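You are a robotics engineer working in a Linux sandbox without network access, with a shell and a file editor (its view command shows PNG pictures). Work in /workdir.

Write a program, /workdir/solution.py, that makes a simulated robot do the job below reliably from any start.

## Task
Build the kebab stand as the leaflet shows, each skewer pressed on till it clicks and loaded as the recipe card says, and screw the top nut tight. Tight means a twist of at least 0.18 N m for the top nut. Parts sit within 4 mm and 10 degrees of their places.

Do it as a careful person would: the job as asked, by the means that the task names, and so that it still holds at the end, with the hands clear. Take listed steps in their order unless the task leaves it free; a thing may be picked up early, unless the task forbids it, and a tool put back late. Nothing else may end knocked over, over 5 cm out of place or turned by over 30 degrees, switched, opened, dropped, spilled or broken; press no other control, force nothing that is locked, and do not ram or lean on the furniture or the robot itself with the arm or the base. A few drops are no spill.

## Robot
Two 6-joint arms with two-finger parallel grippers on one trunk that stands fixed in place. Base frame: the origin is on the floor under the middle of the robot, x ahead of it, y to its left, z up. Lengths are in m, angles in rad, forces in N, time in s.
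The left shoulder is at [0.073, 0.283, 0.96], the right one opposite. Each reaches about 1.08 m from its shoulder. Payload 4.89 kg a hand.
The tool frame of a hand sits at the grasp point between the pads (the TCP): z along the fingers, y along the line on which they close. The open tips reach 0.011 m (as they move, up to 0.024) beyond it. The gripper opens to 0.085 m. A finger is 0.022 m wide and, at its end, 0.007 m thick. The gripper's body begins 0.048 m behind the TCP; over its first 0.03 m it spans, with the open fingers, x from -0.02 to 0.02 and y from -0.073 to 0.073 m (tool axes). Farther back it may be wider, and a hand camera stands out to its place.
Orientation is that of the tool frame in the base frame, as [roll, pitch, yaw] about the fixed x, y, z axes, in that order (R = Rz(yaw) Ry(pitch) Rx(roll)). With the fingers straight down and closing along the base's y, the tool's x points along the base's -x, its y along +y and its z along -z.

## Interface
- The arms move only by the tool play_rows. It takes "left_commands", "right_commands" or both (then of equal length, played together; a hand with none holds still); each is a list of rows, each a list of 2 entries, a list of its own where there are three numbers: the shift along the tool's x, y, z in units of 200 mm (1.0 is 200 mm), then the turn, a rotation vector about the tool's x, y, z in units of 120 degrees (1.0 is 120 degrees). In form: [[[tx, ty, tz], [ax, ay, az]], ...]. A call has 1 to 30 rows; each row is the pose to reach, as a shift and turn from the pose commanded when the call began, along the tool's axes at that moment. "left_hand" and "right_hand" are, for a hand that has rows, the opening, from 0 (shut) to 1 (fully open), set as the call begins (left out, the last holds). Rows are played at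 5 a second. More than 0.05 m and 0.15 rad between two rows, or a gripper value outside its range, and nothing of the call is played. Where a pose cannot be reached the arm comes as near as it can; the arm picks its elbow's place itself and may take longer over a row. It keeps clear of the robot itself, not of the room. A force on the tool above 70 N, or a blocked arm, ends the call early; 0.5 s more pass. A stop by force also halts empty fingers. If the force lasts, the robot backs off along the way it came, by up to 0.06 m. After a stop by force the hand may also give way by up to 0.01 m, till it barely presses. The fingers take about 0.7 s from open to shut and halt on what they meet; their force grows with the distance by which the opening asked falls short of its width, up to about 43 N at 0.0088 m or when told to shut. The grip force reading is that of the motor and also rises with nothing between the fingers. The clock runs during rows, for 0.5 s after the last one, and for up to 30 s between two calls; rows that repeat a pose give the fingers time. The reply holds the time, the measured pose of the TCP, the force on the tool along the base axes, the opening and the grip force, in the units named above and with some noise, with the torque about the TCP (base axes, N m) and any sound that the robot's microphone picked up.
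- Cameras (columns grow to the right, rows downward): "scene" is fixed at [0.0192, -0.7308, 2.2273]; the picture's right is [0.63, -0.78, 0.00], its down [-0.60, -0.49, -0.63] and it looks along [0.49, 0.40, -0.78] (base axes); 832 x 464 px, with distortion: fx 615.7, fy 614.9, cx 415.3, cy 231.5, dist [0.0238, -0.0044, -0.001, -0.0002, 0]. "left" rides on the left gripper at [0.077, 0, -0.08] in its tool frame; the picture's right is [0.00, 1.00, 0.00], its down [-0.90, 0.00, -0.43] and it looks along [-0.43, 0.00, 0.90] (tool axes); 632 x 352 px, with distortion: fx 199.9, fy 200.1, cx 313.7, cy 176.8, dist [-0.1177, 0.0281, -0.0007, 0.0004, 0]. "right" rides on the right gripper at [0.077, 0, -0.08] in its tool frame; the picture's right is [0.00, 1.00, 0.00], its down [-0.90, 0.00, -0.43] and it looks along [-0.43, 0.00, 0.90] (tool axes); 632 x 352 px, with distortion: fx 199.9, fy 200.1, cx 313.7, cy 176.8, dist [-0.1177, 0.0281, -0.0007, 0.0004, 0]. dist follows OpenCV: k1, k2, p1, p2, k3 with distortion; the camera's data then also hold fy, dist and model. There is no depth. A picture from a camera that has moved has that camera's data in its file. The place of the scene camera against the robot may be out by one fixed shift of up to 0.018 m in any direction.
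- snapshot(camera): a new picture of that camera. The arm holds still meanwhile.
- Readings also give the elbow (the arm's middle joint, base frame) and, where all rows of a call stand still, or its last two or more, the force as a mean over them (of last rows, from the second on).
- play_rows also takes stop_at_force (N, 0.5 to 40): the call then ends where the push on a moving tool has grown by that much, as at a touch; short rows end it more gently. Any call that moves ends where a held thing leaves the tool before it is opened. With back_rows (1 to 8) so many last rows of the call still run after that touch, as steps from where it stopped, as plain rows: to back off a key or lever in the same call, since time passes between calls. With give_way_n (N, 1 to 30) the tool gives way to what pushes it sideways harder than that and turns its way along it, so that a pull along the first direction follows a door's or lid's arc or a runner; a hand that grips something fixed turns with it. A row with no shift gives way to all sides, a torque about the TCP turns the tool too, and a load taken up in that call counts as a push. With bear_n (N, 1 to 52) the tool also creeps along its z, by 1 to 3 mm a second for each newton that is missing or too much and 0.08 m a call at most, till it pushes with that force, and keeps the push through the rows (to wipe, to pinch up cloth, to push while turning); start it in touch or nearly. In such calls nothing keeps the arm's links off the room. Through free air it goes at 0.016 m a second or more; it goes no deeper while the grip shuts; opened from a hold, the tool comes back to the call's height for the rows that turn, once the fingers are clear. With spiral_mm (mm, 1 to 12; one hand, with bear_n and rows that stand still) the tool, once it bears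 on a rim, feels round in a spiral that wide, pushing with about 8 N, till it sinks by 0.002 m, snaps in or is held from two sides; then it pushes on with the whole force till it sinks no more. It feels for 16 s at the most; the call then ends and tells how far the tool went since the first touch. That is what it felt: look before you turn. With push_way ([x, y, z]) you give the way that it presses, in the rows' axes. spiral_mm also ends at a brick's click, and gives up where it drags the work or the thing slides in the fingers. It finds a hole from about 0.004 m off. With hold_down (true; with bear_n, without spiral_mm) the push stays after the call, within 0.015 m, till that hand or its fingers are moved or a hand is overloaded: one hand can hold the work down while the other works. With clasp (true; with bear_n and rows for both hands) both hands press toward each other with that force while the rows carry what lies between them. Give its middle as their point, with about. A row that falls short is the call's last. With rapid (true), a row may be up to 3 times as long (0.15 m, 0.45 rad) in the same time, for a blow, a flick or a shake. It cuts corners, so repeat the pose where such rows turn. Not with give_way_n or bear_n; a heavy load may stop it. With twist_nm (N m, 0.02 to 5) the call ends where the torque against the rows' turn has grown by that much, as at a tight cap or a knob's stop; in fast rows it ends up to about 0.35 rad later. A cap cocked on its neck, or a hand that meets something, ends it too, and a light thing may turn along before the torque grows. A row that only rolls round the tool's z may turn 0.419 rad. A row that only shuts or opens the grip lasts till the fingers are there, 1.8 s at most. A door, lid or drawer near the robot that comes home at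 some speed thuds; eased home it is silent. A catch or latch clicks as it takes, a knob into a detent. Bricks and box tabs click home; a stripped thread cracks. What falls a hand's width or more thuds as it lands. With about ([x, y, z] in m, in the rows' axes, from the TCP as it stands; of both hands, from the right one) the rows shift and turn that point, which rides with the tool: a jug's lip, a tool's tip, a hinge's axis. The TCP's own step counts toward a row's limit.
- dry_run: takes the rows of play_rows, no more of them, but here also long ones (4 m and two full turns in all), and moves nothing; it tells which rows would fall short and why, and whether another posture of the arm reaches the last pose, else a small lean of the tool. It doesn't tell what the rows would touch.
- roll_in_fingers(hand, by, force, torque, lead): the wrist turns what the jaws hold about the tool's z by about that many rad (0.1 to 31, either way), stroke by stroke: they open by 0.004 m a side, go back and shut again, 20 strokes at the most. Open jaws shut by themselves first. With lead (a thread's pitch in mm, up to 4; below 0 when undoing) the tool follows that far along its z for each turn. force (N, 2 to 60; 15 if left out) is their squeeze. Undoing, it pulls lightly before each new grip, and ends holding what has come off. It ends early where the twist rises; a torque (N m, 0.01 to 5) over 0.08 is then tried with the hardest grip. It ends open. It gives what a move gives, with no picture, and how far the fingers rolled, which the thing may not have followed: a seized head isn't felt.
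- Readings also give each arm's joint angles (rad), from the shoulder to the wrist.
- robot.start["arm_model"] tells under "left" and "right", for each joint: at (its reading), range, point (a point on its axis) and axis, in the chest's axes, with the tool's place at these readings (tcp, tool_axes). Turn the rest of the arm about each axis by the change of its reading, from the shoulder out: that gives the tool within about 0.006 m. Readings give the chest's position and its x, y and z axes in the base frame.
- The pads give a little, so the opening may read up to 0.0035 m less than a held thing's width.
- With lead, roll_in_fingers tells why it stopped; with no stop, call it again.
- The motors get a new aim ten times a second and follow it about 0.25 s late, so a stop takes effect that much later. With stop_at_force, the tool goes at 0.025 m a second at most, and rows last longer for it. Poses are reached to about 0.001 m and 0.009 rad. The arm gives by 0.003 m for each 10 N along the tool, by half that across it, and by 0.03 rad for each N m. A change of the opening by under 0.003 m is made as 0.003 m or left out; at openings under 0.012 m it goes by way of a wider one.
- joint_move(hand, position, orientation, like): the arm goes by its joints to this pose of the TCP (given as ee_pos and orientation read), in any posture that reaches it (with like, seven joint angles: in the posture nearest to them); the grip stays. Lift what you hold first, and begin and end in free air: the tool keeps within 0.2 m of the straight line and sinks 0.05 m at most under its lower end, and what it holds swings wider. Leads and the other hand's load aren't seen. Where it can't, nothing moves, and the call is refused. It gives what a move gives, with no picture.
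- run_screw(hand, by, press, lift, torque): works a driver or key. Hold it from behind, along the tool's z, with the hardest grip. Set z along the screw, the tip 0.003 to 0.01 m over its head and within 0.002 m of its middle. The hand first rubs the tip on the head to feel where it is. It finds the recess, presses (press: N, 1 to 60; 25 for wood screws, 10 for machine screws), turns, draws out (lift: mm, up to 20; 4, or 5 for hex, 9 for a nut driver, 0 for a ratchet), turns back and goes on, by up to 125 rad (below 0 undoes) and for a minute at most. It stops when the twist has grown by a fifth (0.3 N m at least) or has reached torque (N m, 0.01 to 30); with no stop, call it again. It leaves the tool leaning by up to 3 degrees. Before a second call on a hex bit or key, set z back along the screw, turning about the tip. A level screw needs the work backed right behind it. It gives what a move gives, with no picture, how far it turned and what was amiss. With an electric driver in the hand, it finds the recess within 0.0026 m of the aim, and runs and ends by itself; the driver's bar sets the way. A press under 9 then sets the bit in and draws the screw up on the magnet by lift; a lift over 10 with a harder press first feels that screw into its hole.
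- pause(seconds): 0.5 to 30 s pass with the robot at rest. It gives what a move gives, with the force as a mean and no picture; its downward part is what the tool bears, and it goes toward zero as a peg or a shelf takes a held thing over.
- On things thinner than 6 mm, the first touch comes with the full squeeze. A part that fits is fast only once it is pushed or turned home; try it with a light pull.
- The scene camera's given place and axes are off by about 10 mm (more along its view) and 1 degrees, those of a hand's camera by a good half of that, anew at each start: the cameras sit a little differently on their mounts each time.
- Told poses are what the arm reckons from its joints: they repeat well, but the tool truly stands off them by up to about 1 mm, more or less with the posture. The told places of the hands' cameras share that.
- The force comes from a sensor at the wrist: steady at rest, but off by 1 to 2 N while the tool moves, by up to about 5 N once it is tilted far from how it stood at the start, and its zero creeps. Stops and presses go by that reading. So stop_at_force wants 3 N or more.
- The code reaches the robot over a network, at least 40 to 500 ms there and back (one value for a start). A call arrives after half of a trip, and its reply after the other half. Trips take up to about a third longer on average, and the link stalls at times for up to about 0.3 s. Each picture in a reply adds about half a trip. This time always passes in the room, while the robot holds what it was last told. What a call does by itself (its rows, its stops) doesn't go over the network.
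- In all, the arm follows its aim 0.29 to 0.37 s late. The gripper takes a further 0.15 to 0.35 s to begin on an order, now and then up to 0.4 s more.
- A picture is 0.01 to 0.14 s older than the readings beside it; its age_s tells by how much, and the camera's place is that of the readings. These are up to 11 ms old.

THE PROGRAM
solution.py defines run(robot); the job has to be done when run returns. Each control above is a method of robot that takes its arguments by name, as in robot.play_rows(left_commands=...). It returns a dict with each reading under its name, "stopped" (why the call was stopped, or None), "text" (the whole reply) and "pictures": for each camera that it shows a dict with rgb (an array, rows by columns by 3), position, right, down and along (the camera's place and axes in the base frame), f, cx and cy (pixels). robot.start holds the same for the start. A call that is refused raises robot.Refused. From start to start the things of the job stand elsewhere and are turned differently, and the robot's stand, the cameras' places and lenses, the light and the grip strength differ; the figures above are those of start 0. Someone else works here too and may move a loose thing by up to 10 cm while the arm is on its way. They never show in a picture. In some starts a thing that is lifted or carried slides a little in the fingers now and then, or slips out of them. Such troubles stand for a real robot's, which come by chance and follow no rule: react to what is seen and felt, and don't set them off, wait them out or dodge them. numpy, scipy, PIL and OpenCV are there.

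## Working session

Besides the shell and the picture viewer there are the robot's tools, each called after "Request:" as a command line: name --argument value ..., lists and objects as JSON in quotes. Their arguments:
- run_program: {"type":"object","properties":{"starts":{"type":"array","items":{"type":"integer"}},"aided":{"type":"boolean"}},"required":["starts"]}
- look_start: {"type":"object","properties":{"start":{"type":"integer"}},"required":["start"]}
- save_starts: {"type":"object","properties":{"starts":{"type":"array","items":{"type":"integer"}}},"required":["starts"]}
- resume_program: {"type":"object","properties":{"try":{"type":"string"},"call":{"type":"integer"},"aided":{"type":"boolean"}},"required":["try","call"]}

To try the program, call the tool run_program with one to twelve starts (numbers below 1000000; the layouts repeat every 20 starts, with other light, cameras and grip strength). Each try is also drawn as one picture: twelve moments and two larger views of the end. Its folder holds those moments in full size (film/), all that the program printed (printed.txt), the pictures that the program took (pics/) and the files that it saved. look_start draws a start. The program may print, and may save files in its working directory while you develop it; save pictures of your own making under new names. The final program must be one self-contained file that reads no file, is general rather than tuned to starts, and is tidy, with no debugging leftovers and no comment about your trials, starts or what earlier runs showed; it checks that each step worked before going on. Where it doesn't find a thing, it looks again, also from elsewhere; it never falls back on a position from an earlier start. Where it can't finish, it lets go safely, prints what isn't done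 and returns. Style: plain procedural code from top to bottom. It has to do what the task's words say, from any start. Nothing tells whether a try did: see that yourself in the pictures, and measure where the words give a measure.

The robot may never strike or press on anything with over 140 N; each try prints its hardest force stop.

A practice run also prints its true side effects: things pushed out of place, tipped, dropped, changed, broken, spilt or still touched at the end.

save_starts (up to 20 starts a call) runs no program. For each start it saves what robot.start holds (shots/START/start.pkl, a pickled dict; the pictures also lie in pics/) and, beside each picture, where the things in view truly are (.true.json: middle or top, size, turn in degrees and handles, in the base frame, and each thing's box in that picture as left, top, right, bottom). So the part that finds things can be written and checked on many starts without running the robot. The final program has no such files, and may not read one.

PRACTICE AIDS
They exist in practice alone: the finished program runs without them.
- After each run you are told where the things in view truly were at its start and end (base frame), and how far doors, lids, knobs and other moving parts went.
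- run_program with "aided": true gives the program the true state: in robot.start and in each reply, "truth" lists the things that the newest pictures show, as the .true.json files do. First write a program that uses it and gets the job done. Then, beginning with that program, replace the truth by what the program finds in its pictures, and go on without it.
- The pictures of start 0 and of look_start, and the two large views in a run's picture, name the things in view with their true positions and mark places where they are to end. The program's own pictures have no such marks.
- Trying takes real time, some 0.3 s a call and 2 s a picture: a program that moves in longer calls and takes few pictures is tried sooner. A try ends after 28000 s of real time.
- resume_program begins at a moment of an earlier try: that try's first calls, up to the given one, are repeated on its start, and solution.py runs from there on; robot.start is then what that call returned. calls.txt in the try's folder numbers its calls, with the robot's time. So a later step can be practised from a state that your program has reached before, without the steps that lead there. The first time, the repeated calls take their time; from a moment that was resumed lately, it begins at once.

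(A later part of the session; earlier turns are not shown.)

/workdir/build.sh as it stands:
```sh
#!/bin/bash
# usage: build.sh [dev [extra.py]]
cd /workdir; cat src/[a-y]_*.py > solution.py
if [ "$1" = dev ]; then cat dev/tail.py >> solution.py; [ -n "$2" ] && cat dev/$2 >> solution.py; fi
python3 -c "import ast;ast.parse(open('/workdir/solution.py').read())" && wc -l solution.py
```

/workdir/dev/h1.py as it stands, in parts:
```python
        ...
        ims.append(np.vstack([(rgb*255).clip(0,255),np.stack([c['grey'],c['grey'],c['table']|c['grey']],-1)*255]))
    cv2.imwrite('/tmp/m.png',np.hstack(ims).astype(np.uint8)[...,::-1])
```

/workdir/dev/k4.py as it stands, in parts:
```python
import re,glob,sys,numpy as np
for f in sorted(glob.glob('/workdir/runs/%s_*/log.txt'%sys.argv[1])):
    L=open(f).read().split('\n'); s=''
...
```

```bash
cd /workdir; grep -n "TAKE tomato\|measure tomato" runs/061_start2017/log.txt | cut -c1-170; sed -n '/^def clearance/,/^TILTS/p' solution.py; sed -n '/^def way_down_costs/,/^def stack/p' solution.py
```

```text
159:#307 real 839 TAKE tomato [0.976 0.419 0.74 ] left tilt -10 yaw 100 -> 90 stand rel 0.843 cost 1.7
161:  #311 measure tomato q1.00 moved [1.  0.3 0. ] 0.0 err [-1.1 -0.6  0. ] tilt 0
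171:  #322 measure tomato q1.00 moved [-1.  -0.2  0. ] 0.0 err [-1.  -0.8  0. ] tilt 0
195:#356 real 948 TAKE tomato [0.953 0.327 0.748] left tilt 15 yaw -10 -> -10 stand rel 0.844 cost 2.1
197:  #361 measure tomato q0.87 moved [1.5 0.7 0. ] 0.0 err [-0.2 -0.2  0. ] tilt 0
207:  #372 measure tomato q0.86 moved [ 0.1 -0.2  0. ] 0.0 err [-0.1  0.6  0. ] tilt 0
233:#411 real 1070 TAKE tomato [1.006 0.19  0.74 ] left tilt -39 yaw -170 -> 90 stand rel 0.838 cost 2.2
235:  #416 measure tomato q0.61 moved [-2.   0.4  0. ] 0.0 err [ 2.4 -0.8 -5. ] tilt 19
245:  #427 measure tomato q0.60 moved [ 0.4 -0.9  0. ] 0.0 err [ 1.8 -0.7 -5. ] tilt 19
263:#476 real 1345 TAKE tomato [1.    0.191 0.744] left tilt 15 yaw 0 -> 0 [0.7  0.06] rel 0.740 cost 1.0
265:  #481 measure tomato q1.00 moved [-0.1  0.   0. ] 0.0 err [ 0.6  0.6 -0.9] tilt 17
275:  #492 measure tomato q0.86 moved [2.3 0.4 0. ] 0.0 err [ 2.9 -0.1 -0.9] tilt 17
285:#506 real 1420 TAKE tomato [0.703 0.06  0.74 ] left tilt 0 yaw 100 -> 100 stand rel 0.838 cost 1.0
287:  #509 measure tomato q1.00 moved [-4.4 -0.7  0. ] 0.0 err [-0.3 -0.6  0. ] tilt 0
315:  #538 measure tomato q0.79 moved [-0.5  0.1  0. ] 0.0 err [-0.8 -0.5  0. ] tilt 0
def clearance(hand, poses, width, balls, load=NO_BALLS, overreach=0.0):
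    """For each hand pose, the room round the hand, the arm and the load (in the tool's frame); -1 if out of reach."""
    spare, arm = arm_layout(hand, poses)
    reached, room = spare > -overreach, np.full(len(poses), -1.0)
    if not reached.any():
        return room
    tools, arm = tool_frames(poses[reached]), arm[reached]
    low, high = gripper_boxes(width)
    corners = np.where(np.array(list(itertools.product((0, 1), repeat=3)))[:, None], low, high).reshape(-1, 3)
    corners = np.concatenate([corners, corners * [1, -1, 1], load[:, :3] - load[:, 3:] * [0, 0, 0.5]])
    outer = np.einsum("pij,cj->pci", tools[:, :3, :3], corners) + tools[:, None, :3, 3]
    tall = balls[balls[:, 2] > arm[..., 2].min() - 0.12]
    to_arm = (cdist(arm.reshape(-1, 3), tall[:, :3]) - tall[:, 3]).reshape(len(arm), -1).min(1, initial=1)
    to_arm = np.minimum(to_arm, arm[..., 2].min(1) - BOARD)
    gaps = [4 * (outer[..., 2] - floor_under(outer)).min(1), (to_arm - 0.048) / 2]
    to_palm = cdist(tools[:, :3, 3] - 0.05 * tools[:, :3, 2], balls[:, :3]).min(0)
    near = balls[to_palm < 0.16 + load[:, 2].max(initial=0)]
    local = np.einsum("pbi,pij->pbj", near[:, :3] - tools[:, None, :3, 3], tools[:, :3, :3]).astype(np.float32)
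    for ball in load:
        gaps.append((np.linalg.norm(local - ball[:3], axis=-1) - near[:, 3]).min(1, initial=1) - ball[3])
    local[..., 1] = abs(local[..., 1])
    for box in zip(low, high):
        gaps.append((np.linalg.norm(local - local.clip(*box), axis=-1) - near[:, 3]).min(1, initial=1))
    room[reached] = np.min(gaps, 0)
    return room


def between(start, end, step=0.009):
    """Evenly spaced hand poses from one to the other."""
    return np.linspace(start, end, 2 + int(way_length(start, end) / step))


def way_length(start, end):
    change = np.subtract(end, start)
    return np.hypot(np.linalg.norm(change[..., :3], axis=-1), 0.15 * np.linalg.norm(change[..., 3:], axis=-1))


def plan_way(hand, start, goal, width, load):
    """The corners of a short way with room to spare from one hand pose to another."""
    balls, nodes = obstacles(), [start, goal]
    for end, other in ((start, goal), (goal, start)):
        inward = np.arctan2(*(job.shoulder[hand] - end[:3])[1::-1])
        shifts = [np.zeros(3)] + [back * heading(inward + turn) for back in (0.04, 0.1, 0.2) for turn in (-0.8, 0, 0.8)]
        for rise, aside, source in itertools.product((0.0, 0.03, 0.07, 0.12, 0.19), shifts, (end, other)):
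            nodes.append([*(end[:3] + rise * UP + aside), *source[3:]])
    nodes = np.array(nodes)
    overreach = max(0.002 - arm_layout(hand, nodes[:1])[0][0], 0.004)
    room = clearance(hand, nodes, width, balls, load, overreach)

    def wanted(poses, margin):
        near_ends = [room[end] - 0.002 + 5 * margin * way_length(poses, nodes[end]) for end in (0, 1)]
        return np.minimum(np.minimum(near_ends[0], np.maximum(near_ends[1], 0.0)), margin).clip(min(room[0] - 0.002, 0))

    def clear(poses, margin):
        return np.all(clearance(hand, poses, width, balls, load, overreach) >= wanted(poses, margin))

    def over_table(poses):
        return not len(load) or table_margin(poses).min() > min(0.05, table_margin(nodes[:2]).min() - 0.005)

    for margin in (0.025, 0.012, 0.004):
        open_nodes = set(np.flatnonzero((room > wanted(nodes, margin)) & (nodes[:, 2] < 1.15))) | {0, 1}
        queue = [(0.0, 0.0, [0])]
        for _ in range(20000):
            if not queue:
                break
            _, length, route = heapq.heappop(queue)
            if route[-1] not in open_nodes:
                continue
            poses = between(nodes[route[-2:][0]], nodes[route[-1]])
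            if not over_table(poses) or not clear(poses, margin):
                continue
            if route[-1] == 1:
                return nodes[route[1:]]
            open_nodes.remove(route[-1])
            for index in open_nodes:
                total = length + way_length(nodes[route[-1]], nodes[index]) + 0.05
                heapq.heappush(queue, (total + 2 * way_length(nodes[index], goal), total, route + [index]))
    raise Trouble(f"the {hand} hand has no clear way to where it has to go")


# ---------------------------------------------------------------- choosing how to take a thing

TILTS = np.radians([0, -5, 5, -10, -15, 10, -20, -25, 15, -32, -39, -46])
def way_down_costs(hand, kind, poses, balls, least=0.002):
    """The cost of coming down through grip poses as far as each of them; infinite where there is no room."""
    room = np.minimum(*[clearance(hand, poses.reshape(-1, 5), GRIP[kind][2] + extra, balls) for extra in (0, PLAY)])
    room = np.minimum.accumulate(room.reshape(poses.shape[:2]))
    return np.where(room > least, 2 * np.maximum(1 - room / 0.014, 0) ** 2 + 0.05 * abs(poses[..., 3]), np.inf)


def pick_options(hand, thing, tilt, balls):
    """The grips on a thing, one for each yaw, and their costs."""
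    place, yaws = middle_of(thing), YAWS
    leaning = lean_of(thing.pose) > 0.1
    place[2] = BOARD - 0.002 if leaning else thing.pose[2, 3]
    if thing.kind == "nut":
        yaws = wrap(yaw_of(thing.pose) + STROKE / 2, STROKE) + STROKE * np.arange(-3, 4)
    poses = grip_poses(thing.kind, place + np.outer([HOVER, HOVER / 2, 0], UP), yaws, tilt)
    costs = way_down_costs(hand, thing.kind, poses, balls)[-1]
    costs += 2 * leaning * np.sin(yaws - yaw_of(thing.pose)) ** 2
    costs += 0.5 * (thing.kind == "holder") * (1 - np.cos(3 * (yaws + np.pi - yaw_of(thing.pose))))
    return poses[-1], costs


def place_options(hand, kind, goal, yaws, tilt, balls):
    """For each yaw, the best height at which to let go of a thing at its goal, and the cost."""
    heights = np.linspace(goal.hover, goal.release[0], 2 + int((goal.hover - goal.release[0]) / 0.011))
    places = [(*goal.place, height) for height in heights]
    costs = way_down_costs(hand, kind, grip_poses(kind, places, yaws, tilt), balls)
    costs += np.where(heights > goal.release[1] + 1e-6, np.inf, 20 * (heights - heights[-1]))[:, None]
    if kind == "nut":
        costs += way_down_costs(hand, kind, grip_poses(kind, places, yaws - STROKE, tilt), balls)
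    if goal.on_stand:
        eyes = np.append(goal.place, TABLE) - 0.077 * heading(yaws)
        costs += 3 * np.linalg.norm(eyes - job.stand.pose[:3, 3], axis=1)
        costs += 0.25 * (1 + np.cos(yaws - yaw_of(job.stand.pose)))
    return heights[costs.argmin(0)], costs.min(0)


def plan_carry(thing, goal, hands=SIDE):
    """The cheapest way to take a thing and bring it to a goal with one hand, or None."""
    balls, best = obstacles(thing), SimpleNamespace(cost=np.inf)
    for tilt, hand in itertools.product(TILTS, hands):
        cost = max(4 * tilt, -2 * tilt) + 0.1 * (hand != job.hand)
        cost -= 0.5 * SIDE[hand] * (thing.pose[1, 3] + goal.place[1])
        if cost > best.cost:
            continue
        picks, pick_costs = pick_options(hand, thing, tilt, balls)
        if np.isinf(pick_costs).all():
            continue
        yaws = YAWS
        if thing.kind == "holder" and goal.on_stand:
            yaws = YAWS + wrap(goal.yaw - yaw_of(thing.pose), YAWS[1] - YAWS[0])
        releases, place_costs = place_options(hand, thing.kind, goal, yaws, tilt, balls)
        turns = yaws - picks[:, 3, None]
        costs = cost + pick_costs[:, None] + place_costs + 0.1 * abs(turns)
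        if thing.kind == "holder" and goal.on_stand:
            costs[abs(wrap(turns - goal.yaw + yaw_of(thing.pose), 2 * np.pi / 3)) > 0.01] = np.inf
        pick, place = np.unravel_index(costs.argmin(), costs.shape)
        if costs.min() < best.cost:
            best = SimpleNamespace(cost=costs.min(), hand=hand, grip=picks[pick], yaw=yaws[place], tilt=tilt,
                                   release=releases[place], goal=goal)
    return best if best.cost < np.inf else None


def stack(peg):
```

```bash
cd /workdir; ./build.sh; grep -c "DEV ONLY\|pickle\|open(" solution.py; grep -n "open(\|truth\|print(" solution.py; md5sum solution.py; cp solution.py dev/solution_062.py
```

```text
1858 solution.py
0
1812:            print(f"Trouble: {trouble}.")
1838:            print(f"Trouble: {trouble}.")
1857:        print(f"Not done: {trouble}. {count} of the 18 things are on the stand, and the nut is not tight.")
d707444bd48560b213c9b22f651bfd9a  solution.py
```

Request:
run_program --starts '[3000,3001,3002,3003,3004,3005,3006,3007,3008,3009,3010,3011]'

```text
start 3000: the program ran to its end; ended at 1548 s after 689 calls; force stops 0; side effects: none; picture: runs/062_start3000/film.png
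truly, at the start (base frame, m): kebab stand middle [0.847, -0.027, 0.826], turned -91.0 degrees; corn wheel middle [0.694, 0.452, 0.753], turned 173.0 degrees; onion round middle [0.675, 0.08, 0.748], turned -133.0 degrees; courgette round middle [0.726, 0.338, 0.755], turned 138.0 degrees; tomato chunk middle [0.993, 0.124, 0.759], turned -79.0 degrees; courgette round middle [1.038, -0.06, 0.749], turned -23.0 degrees; tomato chunk middle [0.8, 0.451, 0.751], turned 34.0 degrees; corn wheel middle [0.724, 0.234, 0.76], turned 81.0 degrees; onion round middle [0.903, 0.183, 0.756], turned 77.0 degrees; onion round middle [0.847, 0.339, 0.756], turned 48.0 degrees; courgette round middle [0.985, 0.366, 0.757], turned 34.0 degrees; tomato chunk middle [1.013, 0.242, 0.759], turned 85.0 degrees; corn wheel middle [0.803, 0.181, 0.761], turned 148.0 degrees; three-armed holder middle [0.914, -0.289, 0.749], turned 106.0 degrees; butter cup middle [0.942, -0.453, 0.751], turned 15.0 degrees; upright skewer middle [0.723, -0.229, 0.811], turned -90.0 degrees
truly, at the end (base frame, m): kebab stand middle [0.846, -0.027, 0.826], turned -91.0 degrees; corn wheel middle [0.821, 0.049, 0.781], turned 178.0 degrees; onion round middle [0.821, -0.043, 0.844], turned -134.0 degrees; courgette round middle [0.822, 0.048, 0.821], turned 56.0 degrees; tomato chunk middle [0.822, 0.049, 0.841], turned -99.0 degrees; courgette round middle [0.82, -0.042, 0.778], turned -12.0 degrees; tomato chunk middle [0.821, -0.041, 0.798], turned 35.0 degrees; corn wheel middle [0.899, 0.002, 0.839], turned 84.0 degrees; onion round middle [0.821, 0.047, 0.803], turned 77.0 degrees; onion round middle [0.898, 0.002, 0.777], turned 44.0 degrees; courgette round middle [0.898, 0.003, 0.795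], turned 34.0 degrees; tomato chunk middle [0.899, 0.002, 0.815], turned 87.0 degrees; corn wheel middle [0.82, -0.042, 0.822], turned 149.0 degrees; three-armed holder middle [0.84, -0.009, 0.869], turned 149.0 degrees; butter cup middle [0.847, 0.002, 0.889], turned 14.0 degrees; upright skewer middle [0.82, -0.042, 0.816], turned -89.0 degrees
Trouble: the courgette is no longer where it was.

start 3001: the program ran to its end; ended at 1488 s after 667 calls; force stops 0; side effects: none; picture: runs/062_start3001/film.png
truly, at the start (base frame, m): kebab stand middle [0.755, -0.115, 0.826], turned -172.0 degrees; corn wheel middle [0.747, 0.297, 0.761], turned -99.0 degrees; onion round middle [0.623, 0.232, 0.753], turned -8.0 degrees; courgette round middle [0.889, 0.092, 0.757], turned -70.0 degrees; tomato chunk middle [0.936, 0.002, 0.751], turned 157.0 degrees; courgette round middle [0.843, 0.028, 0.749], turned 2.0 degrees; tomato chunk middle [0.824, 0.168, 0.759], turned -46.0 degrees; corn wheel middle [0.702, 0.046, 0.753], turned 116.0 degrees; onion round middle [0.699, 0.182, 0.756], turned -74.0 degrees; onion round middle [0.812, 0.442, 0.748], turned 171.0 degrees; courgette round middle [0.89, 0.402, 0.749], turned 162.0 degrees; tomato chunk middle [0.817, 0.25, 0.759], turned -14.0 degrees; corn wheel middle [0.693, 0.423, 0.753], turned 75.0 degrees; three-armed holder middle [0.871, -0.362, 0.749], turned -10.0 degrees; butter cup middle [0.721, -0.58, 0.751], turned -60.0 degrees; upright skewer middle [0.707, -0.293, 0.811], turned -107.0 degrees
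truly, at the end (base frame, m): kebab stand middle [0.756, -0.114, 0.826], turned -174.0 degrees; corn wheel middle [0.79, -0.162, 0.839], turned -102.0 degrees; onion round middle [0.737, -0.089, 0.844], turned -13.0 degrees; courgette round middle [0.828, -0.08, 0.821], turned -69.0 degrees; tomato chunk middle [0.828, -0.08, 0.841], turned 124.0 degrees; courgette round middle [0.79, -0.163, 0.795], turned -1.0 degrees; tomato chunk middle [0.79, -0.162, 0.815], turned -47.0 degrees; corn wheel middle [0.828, -0.08, 0.781], turned -176.0 degrees; onion round middle [0.791, -0.162, 0.777], turned -75.0 degrees; onion round middle [0.827, -0.081, 0.803], turned 171.0 degrees; courgette round middle [0.737, -0.089, 0.778], turned 161.0 degrees; tomato chunk middle [0.739, -0.09, 0.798], turned -14.0 degrees; corn wheel middle [0.738, -0.09, 0.822], turned 75.0 degrees; three-armed holder middle [0.796, -0.102, 0.869], turned -54.0 degrees; butter cup middle [0.786, -0.11, 0.889], turned -62.0 degrees; upright skewer middle [0.738, -0.089, 0.816], turned -108.0 degrees
Trouble: the corn is no longer where it was.

start 3002: the program ran to its end; ended at 1535 s after 677 calls; force stops 0; side effects: none; picture: runs/062_start3002/film.png
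truly, at the start (base frame, m): kebab stand middle [0.84, -0.1, 0.826], turned -90.0 degrees; corn wheel middle [0.693, 0.105, 0.759], turned -54.0 degrees; onion round middle [0.875, 0.066, 0.756], turned 4.0 degrees; courgette round middle [0.696, 0.203, 0.754], turned 94.0 degrees; tomato chunk middle [0.995, -0.168, 0.751], turned -85.0 degrees; courgette round middle [1.009, 0.269, 0.757], turned -76.0 degrees; tomato chunk middle [0.99, -0.107, 0.751], turned 170.0 degrees; corn wheel middle [0.703, -0.008, 0.753], turned 171.0 degrees; onion round middle [0.779, 0.145, 0.756], turned -167.0 degrees; onion round middle [0.996, 0.174, 0.756], turned 142.0 degrees; courgette round middle [0.86, 0.408, 0.749], turned 163.0 degrees; tomato chunk middle [0.897, 0.283, 0.759], turned -13.0 degrees; corn wheel middle [0.728, 0.327, 0.761], turned 60.0 degrees; three-armed holder middle [0.914, -0.38, 0.749], turned 66.0 degrees; butter cup middle [0.824, -0.583, 0.751], turned 87.0 degrees; upright skewer middle [0.698, -0.289, 0.811], turned -80.0 degrees
truly, at the end (base frame, m): kebab stand middle [0.84, -0.1, 0.826], turned -91.0 degrees; corn wheel middle [0.892, -0.071, 0.839], turned -4.0 degrees; onion round middle [0.814, -0.025, 0.803], turned 3.0 degrees; courgette round middle [0.891, -0.071, 0.795], turned 101.0 degrees; tomato chunk middle [0.893, -0.072, 0.815], turned -103.0 degrees; courgette round middle [0.814, -0.024, 0.821], turned -97.0 degrees; tomato chunk middle [0.814, -0.025, 0.841], turned 30.0 degrees; corn wheel middle [0.814, -0.116, 0.822], turned 172.0 degrees; onion round middle [0.891, -0.071, 0.777], turned -169.0 degrees; onion round middle [0.813, -0.115, 0.844], turned 140.0 degrees; courgette round middle [0.813, -0.116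, 0.778], turned 167.0 degrees; tomato chunk middle [0.813, -0.115, 0.798], turned -13.0 degrees; corn wheel middle [0.815, -0.024, 0.781], turned 61.0 degrees; three-armed holder middle [0.834, -0.06, 0.869], turned 29.0 degrees; butter cup middle [0.84, -0.071, 0.889], turned 88.0 degrees; upright skewer middle [0.813, -0.115, 0.816], turned -81.0 degrees
Trouble: the courgette is no longer where it was.

start 3003: the program ran to its end; ended at 1729 s after 836 calls; force stops 0; side effects: none; picture: runs/062_start3003/film.png
truly, at the start (base frame, m): kebab stand middle [0.726, -0.204, 0.826], turned -90.0 degrees; corn wheel middle [0.616, 0.305, 0.753], turned -110.0 degrees; onion round middle [0.573, -0.258, 0.748], turned -6.0 degrees; courgette round middle [0.586, 0.02, 0.756], turned 78.0 degrees; tomato chunk middle [0.868, -0.096, 0.751], turned 24.0 degrees; courgette round middle [0.986, 0.268, 0.749], turned 162.0 degrees; tomato chunk middle [0.638, 0.2, 0.759], turned 31.0 degrees; corn wheel middle [0.755, 0.205, 0.761], turned -24.0 degrees; onion round middle [0.773, 0.088, 0.756], turned -83.0 degrees; onion round middle [0.842, -0.008, 0.756], turned -4.0 degrees; courgette round middle [0.879, 0.196, 0.757], turned -164.0 degrees; tomato chunk middle [0.838, 0.307, 0.751], turned -161.0 degrees; corn wheel middle [0.597, 0.125, 0.761], turned 49.0 degrees; three-armed holder middle [0.754, -0.413, 0.749], turned 84.0 degrees; butter cup middle [0.87, -0.626, 0.751], turned -136.0 degrees; upright skewer middle [0.651, -0.409, 0.811], turned -88.0 degrees
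truly, at the end (base frame, m): kebab stand middle [0.727, -0.205, 0.826], turned -91.0 degrees; corn wheel middle [0.702, -0.221, 0.822], turned -111.0 degrees; onion round middle [0.78, -0.176, 0.777], turned -7.0 degrees; courgette round middle [0.703, -0.13, 0.821], turned 79.0 degrees; tomato chunk middle [0.7, -0.22, 0.798], turned 23.0 degrees; courgette round middle [0.78, -0.175, 0.795], turned 159.0 degrees; tomato chunk middle [0.78, -0.177, 0.815], turned 31.0 degrees; corn wheel middle [0.78, -0.177, 0.839], turned 75.0 degrees; onion round middle [0.702, -0.13, 0.803], turned -85.0 degrees; onion round middle [0.701, -0.221, 0.844], turned -7.0 degrees; courgette round middle [0.702, -0.219, 0.778], turned -163.0 degrees; tomato chunk middle [0.702, -0.13, 0.841], turned -161.0 degrees; corn wheel middle [0.703, -0.13, 0.781], turned 41.0 degrees; three-armed holder middle [0.721, -0.187, 0.869], turned 149.0 degrees; butter cup middle [0.727, -0.176, 0.889], turned -127.0 degrees; upright skewer middle [0.701, -0.22, 0.816], turned -87.0 degrees
Trouble: the skewer has slid down in the fingers.
Trouble: the tomato is no longer where it was.
Trouble: the cup slipped out of the right hand.
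Trouble: the cup slipped out of the right hand.

start 3004: the program ran to its end; ended at 1288 s after 600 calls; force stops 0; side effects: none; picture: runs/062_start3004/film.png
truly, at the start (base frame, m): kebab stand middle [0.777, -0.019, 0.826], turned -5.0 degrees; corn wheel middle [0.57, 0.02, 0.753], turned 116.0 degrees; onion round middle [0.785, 0.489, 0.748], turned 90.0 degrees; courgette round middle [0.855, 0.277, 0.757], turned -109.0 degrees; tomato chunk middle [0.763, 0.272, 0.759], turned 111.0 degrees; courgette round middle [0.724, 0.188, 0.757], turned -115.0 degrees; tomato chunk middle [0.953, 0.19, 0.751], turned -134.0 degrees; corn wheel middle [0.6, 0.352, 0.761], turned -100.0 degrees; onion round middle [0.574, 0.214, 0.756], turned -91.0 degrees; onion round middle [0.602, 0.273, 0.756], turned 94.0 degrees; courgette round middle [0.753, 0.372, 0.757], turned 98.0 degrees; tomato chunk middle [0.963, 0.365, 0.751], turned -35.0 degrees; corn wheel middle [0.706, 0.491, 0.753], turned -111.0 degrees; three-armed holder middle [0.797, -0.211, 0.749], turned 111.0 degrees; butter cup middle [0.868, -0.357, 0.751], turned -49.0 degrees; upright skewer middle [0.608, -0.182, 0.811], turned -67.0 degrees
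truly, at the end (base frame, m): kebab stand middle [0.778, -0.019, 0.826], turned -6.0 degrees; corn wheel middle [0.754, 0.036, 0.839], turned 116.0 degrees; onion round middle [0.754, 0.035, 0.777], turned 92.0 degrees; courgette round middle [0.754, 0.037, 0.795], turned -106.0 degrees; tomato chunk middle [0.754, 0.036, 0.815], turned 110.0 degrees; courgette round middle [0.701, -0.039, 0.821], turned -115.0 degrees; tomato chunk middle [0.701, -0.039, 0.841], turned -134.0 degrees; corn wheel middle [0.791, -0.048, 0.822], turned -97.0 degrees; onion round middle [0.791, -0.047, 0.844], turned -92.0 degrees; onion round middle [0.7, -0.038, 0.803], turned 93.0 degrees; courgette round middle [0.791, -0.047, 0.778], turned 99.0 degrees; tomato chunk middle [0.791, -0.048, 0.798], turned -35.0 degrees; corn wheel middle [0.701, -0.039, 0.781], turned -116.0 degrees; three-armed holder middle [0.738, -0.022, 0.869], turned 115.0 degrees; butter cup middle [0.749, -0.017, 0.889], turned -50.0 degrees; upright skewer middle [0.791, -0.047, 0.816], turned -68.0 degrees

start 3005: the program ran to its end; ended at 1437 s after 641 calls; force stops 0; side effects: none; picture: runs/062_start3005/film.png
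truly, at the start (base frame, m): kebab stand middle [0.84, -0.05, 0.826], turned -90.0 degrees; corn wheel middle [0.851, 0.111, 0.757], turned -7.0 degrees; onion round middle [0.982, -0.03, 0.748], turned -92.0 degrees; courgette round middle [1.03, 0.152, 0.749], turned 87.0 degrees; tomato chunk middle [0.935, 0.153, 0.759], turned 71.0 degrees; courgette round middle [0.694, 0.354, 0.757], turned 56.0 degrees; tomato chunk middle [0.795, 0.391, 0.759], turned 76.0 degrees; corn wheel middle [0.685, 0.263, 0.76], turned 87.0 degrees; onion round middle [0.681, 0.06, 0.748], turned 88.0 degrees; onion round middle [0.874, 0.36, 0.756], turned -43.0 degrees; courgette round middle [0.871, 0.225, 0.757], turned 123.0 degrees; tomato chunk middle [0.703, 0.139, 0.759], turned -36.0 degrees; corn wheel middle [0.991, 0.472, 0.753], turned 92.0 degrees; three-armed holder middle [0.851, -0.275, 0.749], turned 104.0 degrees; butter cup middle [0.809, -0.444, 0.751], turned -95.0 degrees; upright skewer middle [0.715, -0.234, 0.811], turned -91.0 degrees
truly, at the end (base frame, m): kebab stand middle [0.84, -0.051, 0.826], turned -90.0 degrees; corn wheel middle [0.813, -0.067, 0.822], turned -7.0 degrees; onion round middle [0.814, -0.066, 0.844], turned -70.0 degrees; courgette round middle [0.815, 0.024, 0.821], turned 54.0 degrees; tomato chunk middle [0.813, 0.023, 0.841], turned 70.0 degrees; courgette round middle [0.813, -0.067, 0.778], turned 55.0 degrees; tomato chunk middle [0.814, -0.065, 0.798], turned 77.0 degrees; corn wheel middle [0.892, -0.022, 0.839], turned 87.0 degrees; onion round middle [0.892, -0.022, 0.777], turned 88.0 degrees; onion round middle [0.814, 0.024, 0.803], turned -46.0 degrees; courgette round middle [0.892, -0.022, 0.795], turned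 123.0 degrees; tomato chunk middle [0.891, -0.02, 0.815], turned -35.0 degrees; corn wheel middle [0.813, 0.023, 0.781], turned 41.0 degrees; three-armed holder middle [0.833, -0.033, 0.869], turned 150.0 degrees; butter cup middle [0.84, -0.022, 0.889], turned -96.0 degrees; upright skewer middle [0.814, -0.066, 0.816], turned -92.0 degrees

start 3006: the program ran to its end; ended at 1191 s after 625 calls; force stops 0; side effects: none; picture: runs/062_start3006/film.png
truly, at the start (base frame, m): kebab stand middle [0.74, -0.1, 0.826], turned -90.0 degrees; corn wheel middle [0.725, 0.102, 0.761], turned 170.0 degrees; onion round middle [0.902, -0.156, 0.748], turned 106.0 degrees; courgette round middle [0.792, 0.085, 0.757], turned 107.0 degrees; tomato chunk middle [0.594, -0.024, 0.751], turned -88.0 degrees; courgette round middle [0.92, -0.015, 0.749], turned -60.0 degrees; tomato chunk middle [0.879, 0.355, 0.751], turned -52.0 degrees; corn wheel middle [0.627, 0.093, 0.758], turned 38.0 degrees; onion round middle [0.893, 0.242, 0.756], turned 91.0 degrees; onion round middle [0.742, 0.22, 0.756], turned -3.0 degrees; courgette round middle [0.914, 0.156, 0.757], turned -39.0 degrees; tomato chunk middle [0.73, 0.43, 0.751], turned 142.0 degrees; corn wheel middle [0.557, 0.367, 0.753], turned 87.0 degrees; three-armed holder middle [0.695, -0.502, 0.749], turned 93.0 degrees; butter cup middle [0.858, -0.31, 0.751], turned -71.0 degrees; upright skewer middle [0.652, -0.271, 0.811], turned -100.0 degrees
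truly, at the end (base frame, m): kebab stand middle [0.74, -0.1, 0.826], turned -90.0 degrees; corn wheel middle [0.714, -0.116, 0.822], turned 172.0 degrees; onion round middle [0.714, -0.116, 0.844], turned 104.0 degrees; courgette round middle [0.792, -0.071, 0.795], turned 106.0 degrees; tomato chunk middle [0.713, -0.025, 0.841], turned -89.0 degrees; courgette round middle [0.714, -0.025, 0.821], turned -70.0 degrees; tomato chunk middle [0.791, -0.069, 0.815], turned -52.0 degrees; corn wheel middle [0.791, -0.071, 0.839], turned 34.0 degrees; onion round middle [0.793, -0.07, 0.777], turned 93.0 degrees; onion round middle [0.713, -0.024, 0.803], turned 0.0 degrees; courgette round middle [0.715, -0.116, 0.778], turned -38.0 degrees; tomato chunk middle [0.715, -0.116, 0.798], turned 142.0 degrees; corn wheel middle [0.714, -0.025, 0.781], turned 91.0 degrees; three-armed holder middle [0.733, -0.082, 0.869], turned 150.0 degrees; butter cup middle [0.739, -0.071, 0.889], turned -72.0 degrees; upright skewer middle [0.714, -0.115, 0.816], turned -100.0 degrees

start 3007: the program ran to its end; ended at 1269 s after 611 calls; force stops 0; side effects: none; picture: runs/062_start3007/film.png
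truly, at the start (base frame, m): kebab stand middle [0.734, -0.204, 0.826], turned -88.0 degrees; corn wheel middle [0.941, -0.12, 0.753], turned 162.0 degrees; onion round middle [0.789, 0.212, 0.756], turned -102.0 degrees; courgette round middle [0.9, 0.289, 0.749], turned -171.0 degrees; tomato chunk middle [0.884, 0.009, 0.759], turned 4.0 degrees; courgette round middle [0.778, 0.112, 0.757], turned 51.0 degrees; tomato chunk middle [0.96, 0.089, 0.751], turned -96.0 degrees; corn wheel middle [0.589, -0.06, 0.753], turned -87.0 degrees; onion round middle [0.906, 0.203, 0.753], turned -167.0 degrees; onion round middle [0.663, 0.22, 0.756], turned 64.0 degrees; courgette round middle [0.579, 0.114, 0.754], turned 50.0 degrees; tomato chunk middle [0.684, 0.327, 0.751], turned 99.0 degrees; corn wheel middle [0.668, 0.108, 0.761], turned 48.0 degrees; three-armed holder middle [0.764, -0.422, 0.749], turned 8.0 degrees; butter cup middle [0.675, -0.563, 0.751], turned -141.0 degrees; upright skewer middle [0.652, -0.371, 0.811], turned -86.0 degrees
truly, at the end (base frame, m): kebab stand middle [0.734, -0.203, 0.826], turned -88.0 degrees; corn wheel middle [0.785, -0.171, 0.839], turned 163.0 degrees; onion round middle [0.706, -0.128, 0.803], turned -101.0 degrees; courgette round middle [0.784, -0.172, 0.795], turned -164.0 degrees; tomato chunk middle [0.786, -0.171, 0.815], turned 4.0 degrees; courgette round middle [0.707, -0.218, 0.778], turned 52.0 degrees; tomato chunk middle [0.705, -0.129, 0.841], turned -95.0 degrees; corn wheel middle [0.705, -0.127, 0.781], turned -88.0 degrees; onion round middle [0.708, -0.218, 0.844], turned -168.0 degrees; onion round middle [0.785, -0.172, 0.777], turned 67.0 degrees; courgette round middle [0.705, -0.128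, 0.821], turned 49.0 degrees; tomato chunk middle [0.707, -0.219, 0.798], turned 98.0 degrees; corn wheel middle [0.708, -0.218, 0.822], turned 48.0 degrees; three-armed holder middle [0.726, -0.161, 0.869], turned 31.0 degrees; butter cup middle [0.732, -0.173, 0.889], turned -142.0 degrees; upright skewer middle [0.708, -0.219, 0.816], turned -86.0 degrees

start 3008: the program ran to its end; ended at 1254 s after 578 calls; force stops 0; side effects: none; picture: runs/062_start3008/film.png
truly, at the start (base frame, m): kebab stand middle [0.698, -0.159, 0.826], turned -4.0 degrees; corn wheel middle [0.879, -0.096, 0.753], turned 124.0 degrees; onion round middle [0.703, 0.08, 0.756], turned -43.0 degrees; courgette round middle [0.811, -0.018, 0.749], turned -179.0 degrees; tomato chunk middle [0.912, -0.179, 0.751], turned -164.0 degrees; courgette round middle [0.593, 0.341, 0.749], turned -109.0 degrees; tomato chunk middle [0.824, 0.34, 0.751], turned 158.0 degrees; corn wheel middle [0.88, 0.205, 0.761], turned 143.0 degrees; onion round middle [0.777, 0.092, 0.756], turned 99.0 degrees; onion round middle [0.772, 0.184, 0.756], turned -156.0 degrees; courgette round middle [0.95, 0.343, 0.749], turned -109.0 degrees; tomato chunk middle [0.847, 0.07, 0.759], turned -72.0 degrees; corn wheel middle [0.742, -0.013, 0.753], turned 108.0 degrees; three-armed holder middle [0.828, -0.345, 0.749], turned -43.0 degrees; butter cup middle [0.622, -0.539, 0.751], turned -62.0 degrees; upright skewer middle [0.653, -0.32, 0.811], turned -110.0 degrees
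truly, at the end (base frame, m): kebab stand middle [0.697, -0.16, 0.826], turned -4.0 degrees; corn wheel middle [0.621, -0.18, 0.781], turned 125.0 degrees; onion round middle [0.671, -0.105, 0.777], turned -41.0 degrees; courgette round middle [0.711, -0.188, 0.778], turned 177.0 degrees; tomato chunk middle [0.711, -0.186, 0.798], turned -168.0 degrees; courgette round middle [0.62, -0.181, 0.821], turned -107.0 degrees; tomato chunk middle [0.672, -0.106, 0.815], turned 158.0 degrees; corn wheel middle [0.711, -0.187, 0.822], turned 143.0 degrees; onion round middle [0.621, -0.181, 0.803], turned 85.0 degrees; onion round middle [0.712, -0.187, 0.844], turned -157.0 degrees; courgette round middle [0.672, -0.105, 0.795], turned -106.0 degrees; tomato chunk middle [0.621, -0.181, 0.841], turned -73.0 degrees; corn wheel middle [0.671, -0.105, 0.839], turned 108.0 degrees; three-armed holder middle [0.669, -0.145, 0.869], turned -5.0 degrees; butter cup middle [0.668, -0.159, 0.889], turned -52.0 degrees; upright skewer middle [0.711, -0.187, 0.816], turned -111.0 degrees

start 3009: the program ran to its end; ended at 1360 s after 662 calls; force stops 0; side effects: none; picture: runs/062_start3009/film.png
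truly, at the start (base frame, m): kebab stand middle [0.74, -0.15, 0.826], turned -90.0 degrees; corn wheel middle [0.595, -0.183, 0.753], turned 10.0 degrees; onion round middle [0.888, -0.102, 0.748], turned -93.0 degrees; courgette round middle [0.874, 0.075, 0.757], turned 136.0 degrees; tomato chunk middle [0.823, 0.351, 0.751], turned 126.0 degrees; courgette round middle [0.788, 0.193, 0.757], turned 83.0 degrees; tomato chunk middle [0.609, -0.024, 0.751], turned -65.0 degrees; corn wheel middle [0.579, 0.219, 0.758], turned -6.0 degrees; onion round middle [0.696, 0.363, 0.748], turned -169.0 degrees; onion round middle [0.916, 0.34, 0.748], turned 104.0 degrees; courgette round middle [0.621, 0.108, 0.757], turned -98.0 degrees; tomato chunk middle [0.888, -0.019, 0.751], turned -45.0 degrees; corn wheel middle [0.585, 0.297, 0.759], turned 104.0 degrees; three-armed holder middle [0.59, -0.571, 0.749], turned 158.0 degrees; butter cup middle [0.738, -0.433, 0.751], turned -161.0 degrees; upright skewer middle [0.605, -0.345, 0.811], turned -96.0 degrees
truly, at the end (base frame, m): kebab stand middle [0.741, -0.15, 0.826], turned -90.0 degrees; corn wheel middle [0.716, -0.075, 0.781], turned 9.0 degrees; onion round middle [0.793, -0.121, 0.777], turned -91.0 degrees; courgette round middle [0.716, -0.076, 0.821], turned 133.0 degrees; tomato chunk middle [0.714, -0.166, 0.798], turned 127.0 degrees; courgette round middle [0.793, -0.12, 0.795], turned 82.0 degrees; tomato chunk middle [0.793, -0.12, 0.815], turned -63.0 degrees; corn wheel middle [0.793, -0.121, 0.839], turned -7.0 degrees; onion round middle [0.716, -0.075, 0.803], turned -169.0 degrees; onion round middle [0.714, -0.166, 0.844], turned 103.0 degrees; courgette round middle [0.715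, -0.166, 0.778], turned -95.0 degrees; tomato chunk middle [0.715, -0.075, 0.841], turned -76.0 degrees; corn wheel middle [0.715, -0.165, 0.822], turned 103.0 degrees; three-armed holder middle [0.734, -0.132, 0.869], turned 149.0 degrees; butter cup middle [0.741, -0.121, 0.889], turned -162.0 degrees; upright skewer middle [0.715, -0.165, 0.816], turned -96.0 degrees

start 3010: the program ran to its end; ended at 1416 s after 634 calls; force stops 0; side effects: none; picture: runs/062_start3010/film.png
truly, at the start (base frame, m): kebab stand middle [0.79, -0.05, 0.826], turned -90.0 degrees; corn wheel middle [0.669, 0.131, 0.761], turned 28.0 degrees; onion round middle [0.929, 0.048, 0.748], turned 144.0 degrees; courgette round middle [0.97, 0.274, 0.749], turned -19.0 degrees; tomato chunk middle [0.883, 0.496, 0.751], turned 77.0 degrees; courgette round middle [0.868, 0.345, 0.757], turned -114.0 degrees; tomato chunk middle [0.82, 0.182, 0.759], turned 13.0 degrees; corn wheel middle [0.634, 0.029, 0.753], turned 21.0 degrees; onion round middle [0.742, 0.28, 0.756], turned 89.0 degrees; onion round middle [0.693, 0.398, 0.753], turned 10.0 degrees; courgette round middle [0.801, 0.111, 0.755], turned 19.0 degrees; tomato chunk middle [0.804, 0.432, 0.751], turned -27.0 degrees; corn wheel middle [0.665, 0.253, 0.761], turned -164.0 degrees; three-armed holder middle [0.852, -0.36, 0.749], turned -25.0 degrees; butter cup middle [0.779, -0.532, 0.751], turned -178.0 degrees; upright skewer middle [0.692, -0.215, 0.811], turned -85.0 degrees
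truly, at the end (base frame, m): kebab stand middle [0.79, -0.049, 0.826], turned -90.0 degrees; corn wheel middle [0.765, -0.065, 0.822], turned 29.0 degrees; onion round middle [0.763, 0.025, 0.803], turned 134.0 degrees; courgette round middle [0.843, -0.02, 0.795], turned -13.0 degrees; tomato chunk middle [0.763, -0.064, 0.798], turned 79.0 degrees; courgette round middle [0.764, -0.065, 0.778], turned -116.0 degrees; tomato chunk middle [0.766, 0.026, 0.841], turned 14.0 degrees; corn wheel middle [0.842, -0.02, 0.839], turned 22.0 degrees; onion round middle [0.843, -0.02, 0.777], turned 89.0 degrees; onion round middle [0.764, -0.065, 0.844], turned 13.0 degrees; courgette round middle [0.765, 0.026, 0.821], turned 21.0 degrees; tomato chunk middle [0.843, -0.02, 0.815], turned -24.0 degrees; corn wheel middle [0.765, 0.026, 0.781], turned -165.0 degrees; three-armed holder middle [0.784, -0.008, 0.869], turned 30.0 degrees; butter cup middle [0.79, -0.02, 0.889], turned -177.0 degrees; upright skewer middle [0.764, -0.064, 0.816], turned -85.0 degrees

start 3011: the program ran to its end; ended at 1993 s after 838 calls; force stops 0; side effects: none; picture: runs/062_start3011/film.png
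truly, at the start (base frame, m): kebab stand middle [0.846, -0.158, 0.826], turned 108.0 degrees; corn wheel middle [0.687, 0.044, 0.761], turned -94.0 degrees; onion round middle [0.857, 0.352, 0.748], turned 170.0 degrees; courgette round middle [1.024, 0.156, 0.749], turned 98.0 degrees; tomato chunk middle [0.987, 0.055, 0.751], turned 167.0 degrees; courgette round middle [0.827, 0.256, 0.757], turned 97.0 degrees; tomato chunk middle [0.633, 0.231, 0.757], turned 170.0 degrees; corn wheel middle [0.655, 0.126, 0.761], turned 149.0 degrees; onion round middle [0.77, 0.129, 0.756], turned 92.0 degrees; onion round middle [0.778, 0.344, 0.748], turned 77.0 degrees; courgette round middle [0.658, -0.052, 0.749], turned 29.0 degrees; tomato chunk middle [0.927, 0.269, 0.759], turned 80.0 degrees; corn wheel middle [0.673, 0.307, 0.758], turned -101.0 degrees; three-armed holder middle [0.821, -0.422, 0.749], turned -161.0 degrees; butter cup middle [0.7, -0.547, 0.751], turned -81.0 degrees; upright skewer middle [0.68, -0.305, 0.811], turned -94.0 degrees
truly, at the end (base frame, m): kebab stand middle [0.847, -0.157, 0.826], turned 108.0 degrees; corn wheel middle [0.894, -0.22, 0.781], turned -99.0 degrees; onion round middle [0.895, -0.22, 0.803], turned 176.0 degrees; courgette round middle [0.895, -0.22, 0.821], turned 98.0 degrees; courgette round middle [0.806, -0.201, 0.795], turned 91.0 degrees; tomato chunk middle [0.807, -0.201, 0.815], turned 170.0 degrees; corn wheel middle [0.867, -0.134, 0.822], turned 151.0 degrees; onion round middle [0.806, -0.202, 0.777], turned 97.0 degrees; onion round middle [0.866, -0.134, 0.844], turned 76.0 degrees; courgette round middle [0.867, -0.134, 0.778], turned 29.0 degrees; tomato chunk middle [0.865, -0.134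, 0.798], turned 77.0 degrees; corn wheel middle [0.807, -0.201, 0.839], turned -99.0 degrees; three-armed holder middle [0.866, -0.193, 0.869], turned -132.0 degrees; butter cup middle [0.855, -0.185, 0.889], turned -104.0 degrees; upright skewer middle [0.866, -0.134, 0.816], turned -95.0 degrees; upright skewer middle [0.806, -0.201, 0.816], turned -93.0 degrees
Trouble: the cup slipped out of the right hand.
```

```bash
cd /workdir; md5sum solution.py dev/solution_062.py; cat > dev/ends.py <<'E'
import cv2,glob,numpy as np,sys
ims=[]
for d in sorted(glob.glob('/workdir/runs/%s_*'%sys.argv[1])):
    fs=sorted(glob.glob(d+'/film/*.png'))
    a=cv2.imread(fs[-1])
    big=cv2.imread(d+'/film.png')[621:978,:640]
    m=(big[...,0]>220)&(big[...,2]>220)&(big[...,1]<60)
    ys,xs=np.nonzero(m)
    if len(xs)==0: cx,cy=a.shape[1]//2,a.shape[0]//2
    else: cx,cy=int(np.median(xs)*a.shape[1]/640),int(np.median(ys)*a.shape[0]/357)
    p=cv2.copyMakeBorder(a,60,60,60,60,0)[cy:cy+110,cx+5:cx+115]
    c=cv2.resize(p,(360,360),interpolation=cv2.INTER_CUBIC); cv2.putText(c,d[-4:],(5,15),0,0.6,(0,255,255),1); ims.append(c)
while len(ims)%4: ims.append(ims[0]*0)
cv2.imwrite('/tmp/m.png',np.vstack([np.hstack(ims[i:i+4]) for i in range(0,len(ims),4)]))
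E
python3 dev/ends.py 062
```

```text
d707444bd48560b213c9b22f651bfd9a  solution.py
d707444bd48560b213c9b22f651bfd9a  dev/solution_062.py
```

View /tmp/m.png

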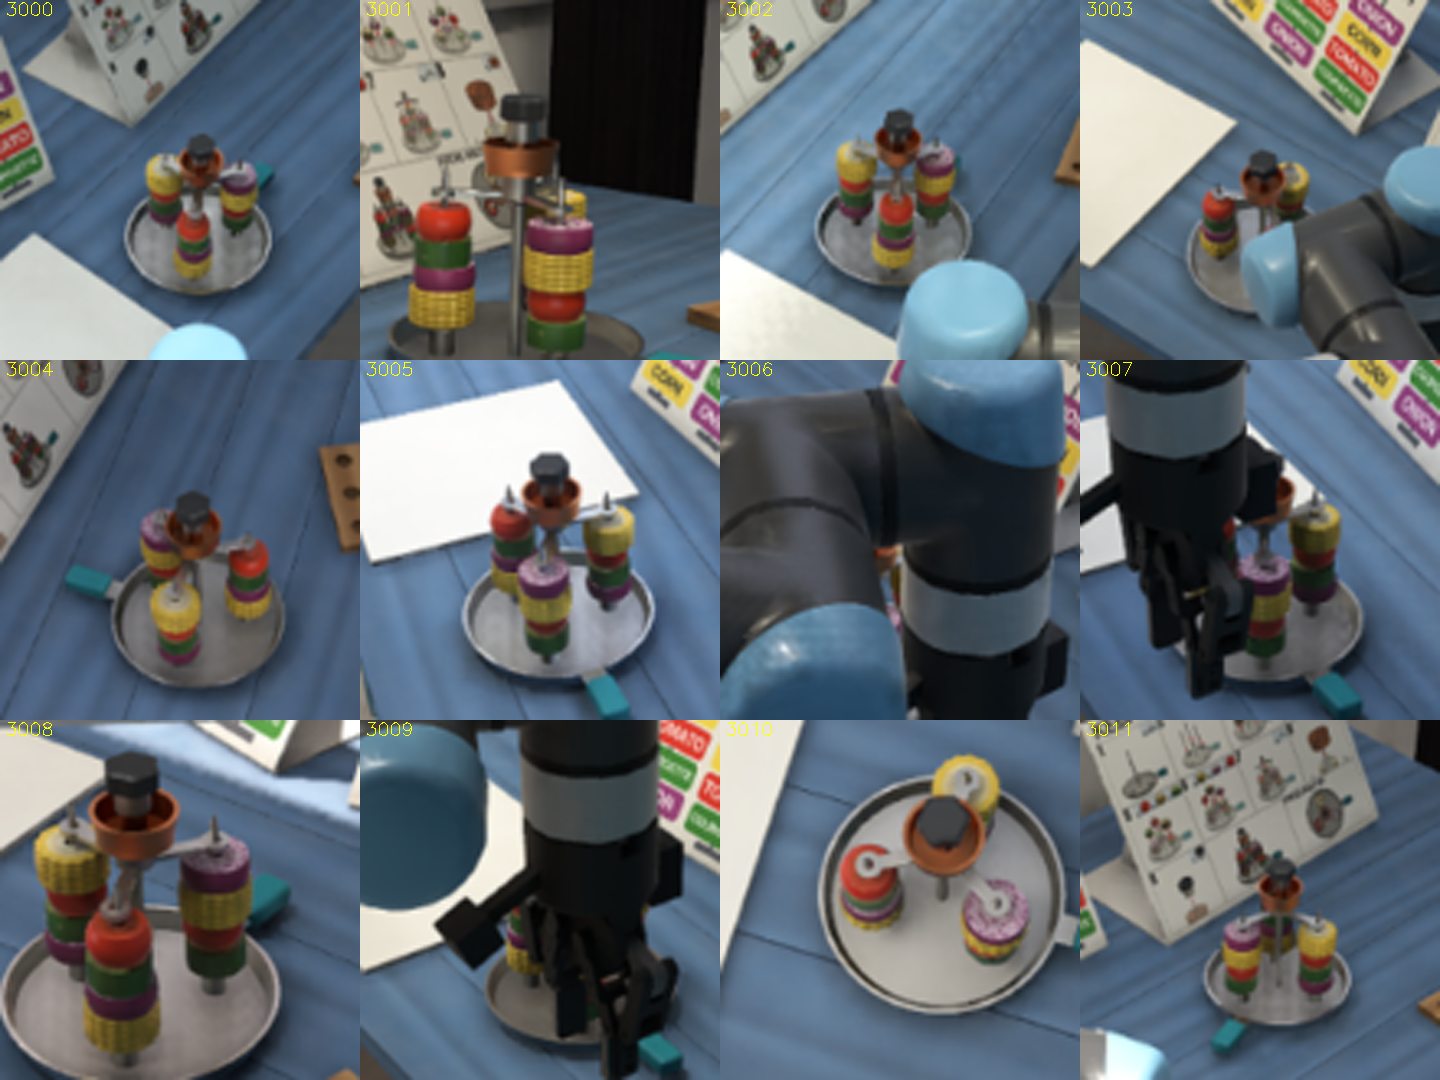

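```bash
cd /workdir; python3 - <<'E'
import cv2,glob,os,numpy as np
ims=[]
def put(im,t):
    im=cv2.resize(im,(632,352)); cv2.putText(im,t,(5,15),0,0.5,(0,255,255),1); ims.append(im)
for s in (3006,3007,3009,3011):
    d='runs/062_start%d'%s
    fs=sorted(glob.glob(d+'/pics/*.png'),key=lambda f:int(os.path.basename(f).split('_')[0]))
    put(cv2.imread(fs[-1]),fs[-1][5:]); put(cv2.imread(d+'/film.png')[621:978,640:],'%d end'%s)
cv2.imwrite('/tmp/m.png',np.vstack([np.hstack(ims[i:i+2]) for i in range(0,8,2)]))
E
```

```text
(no output)
```

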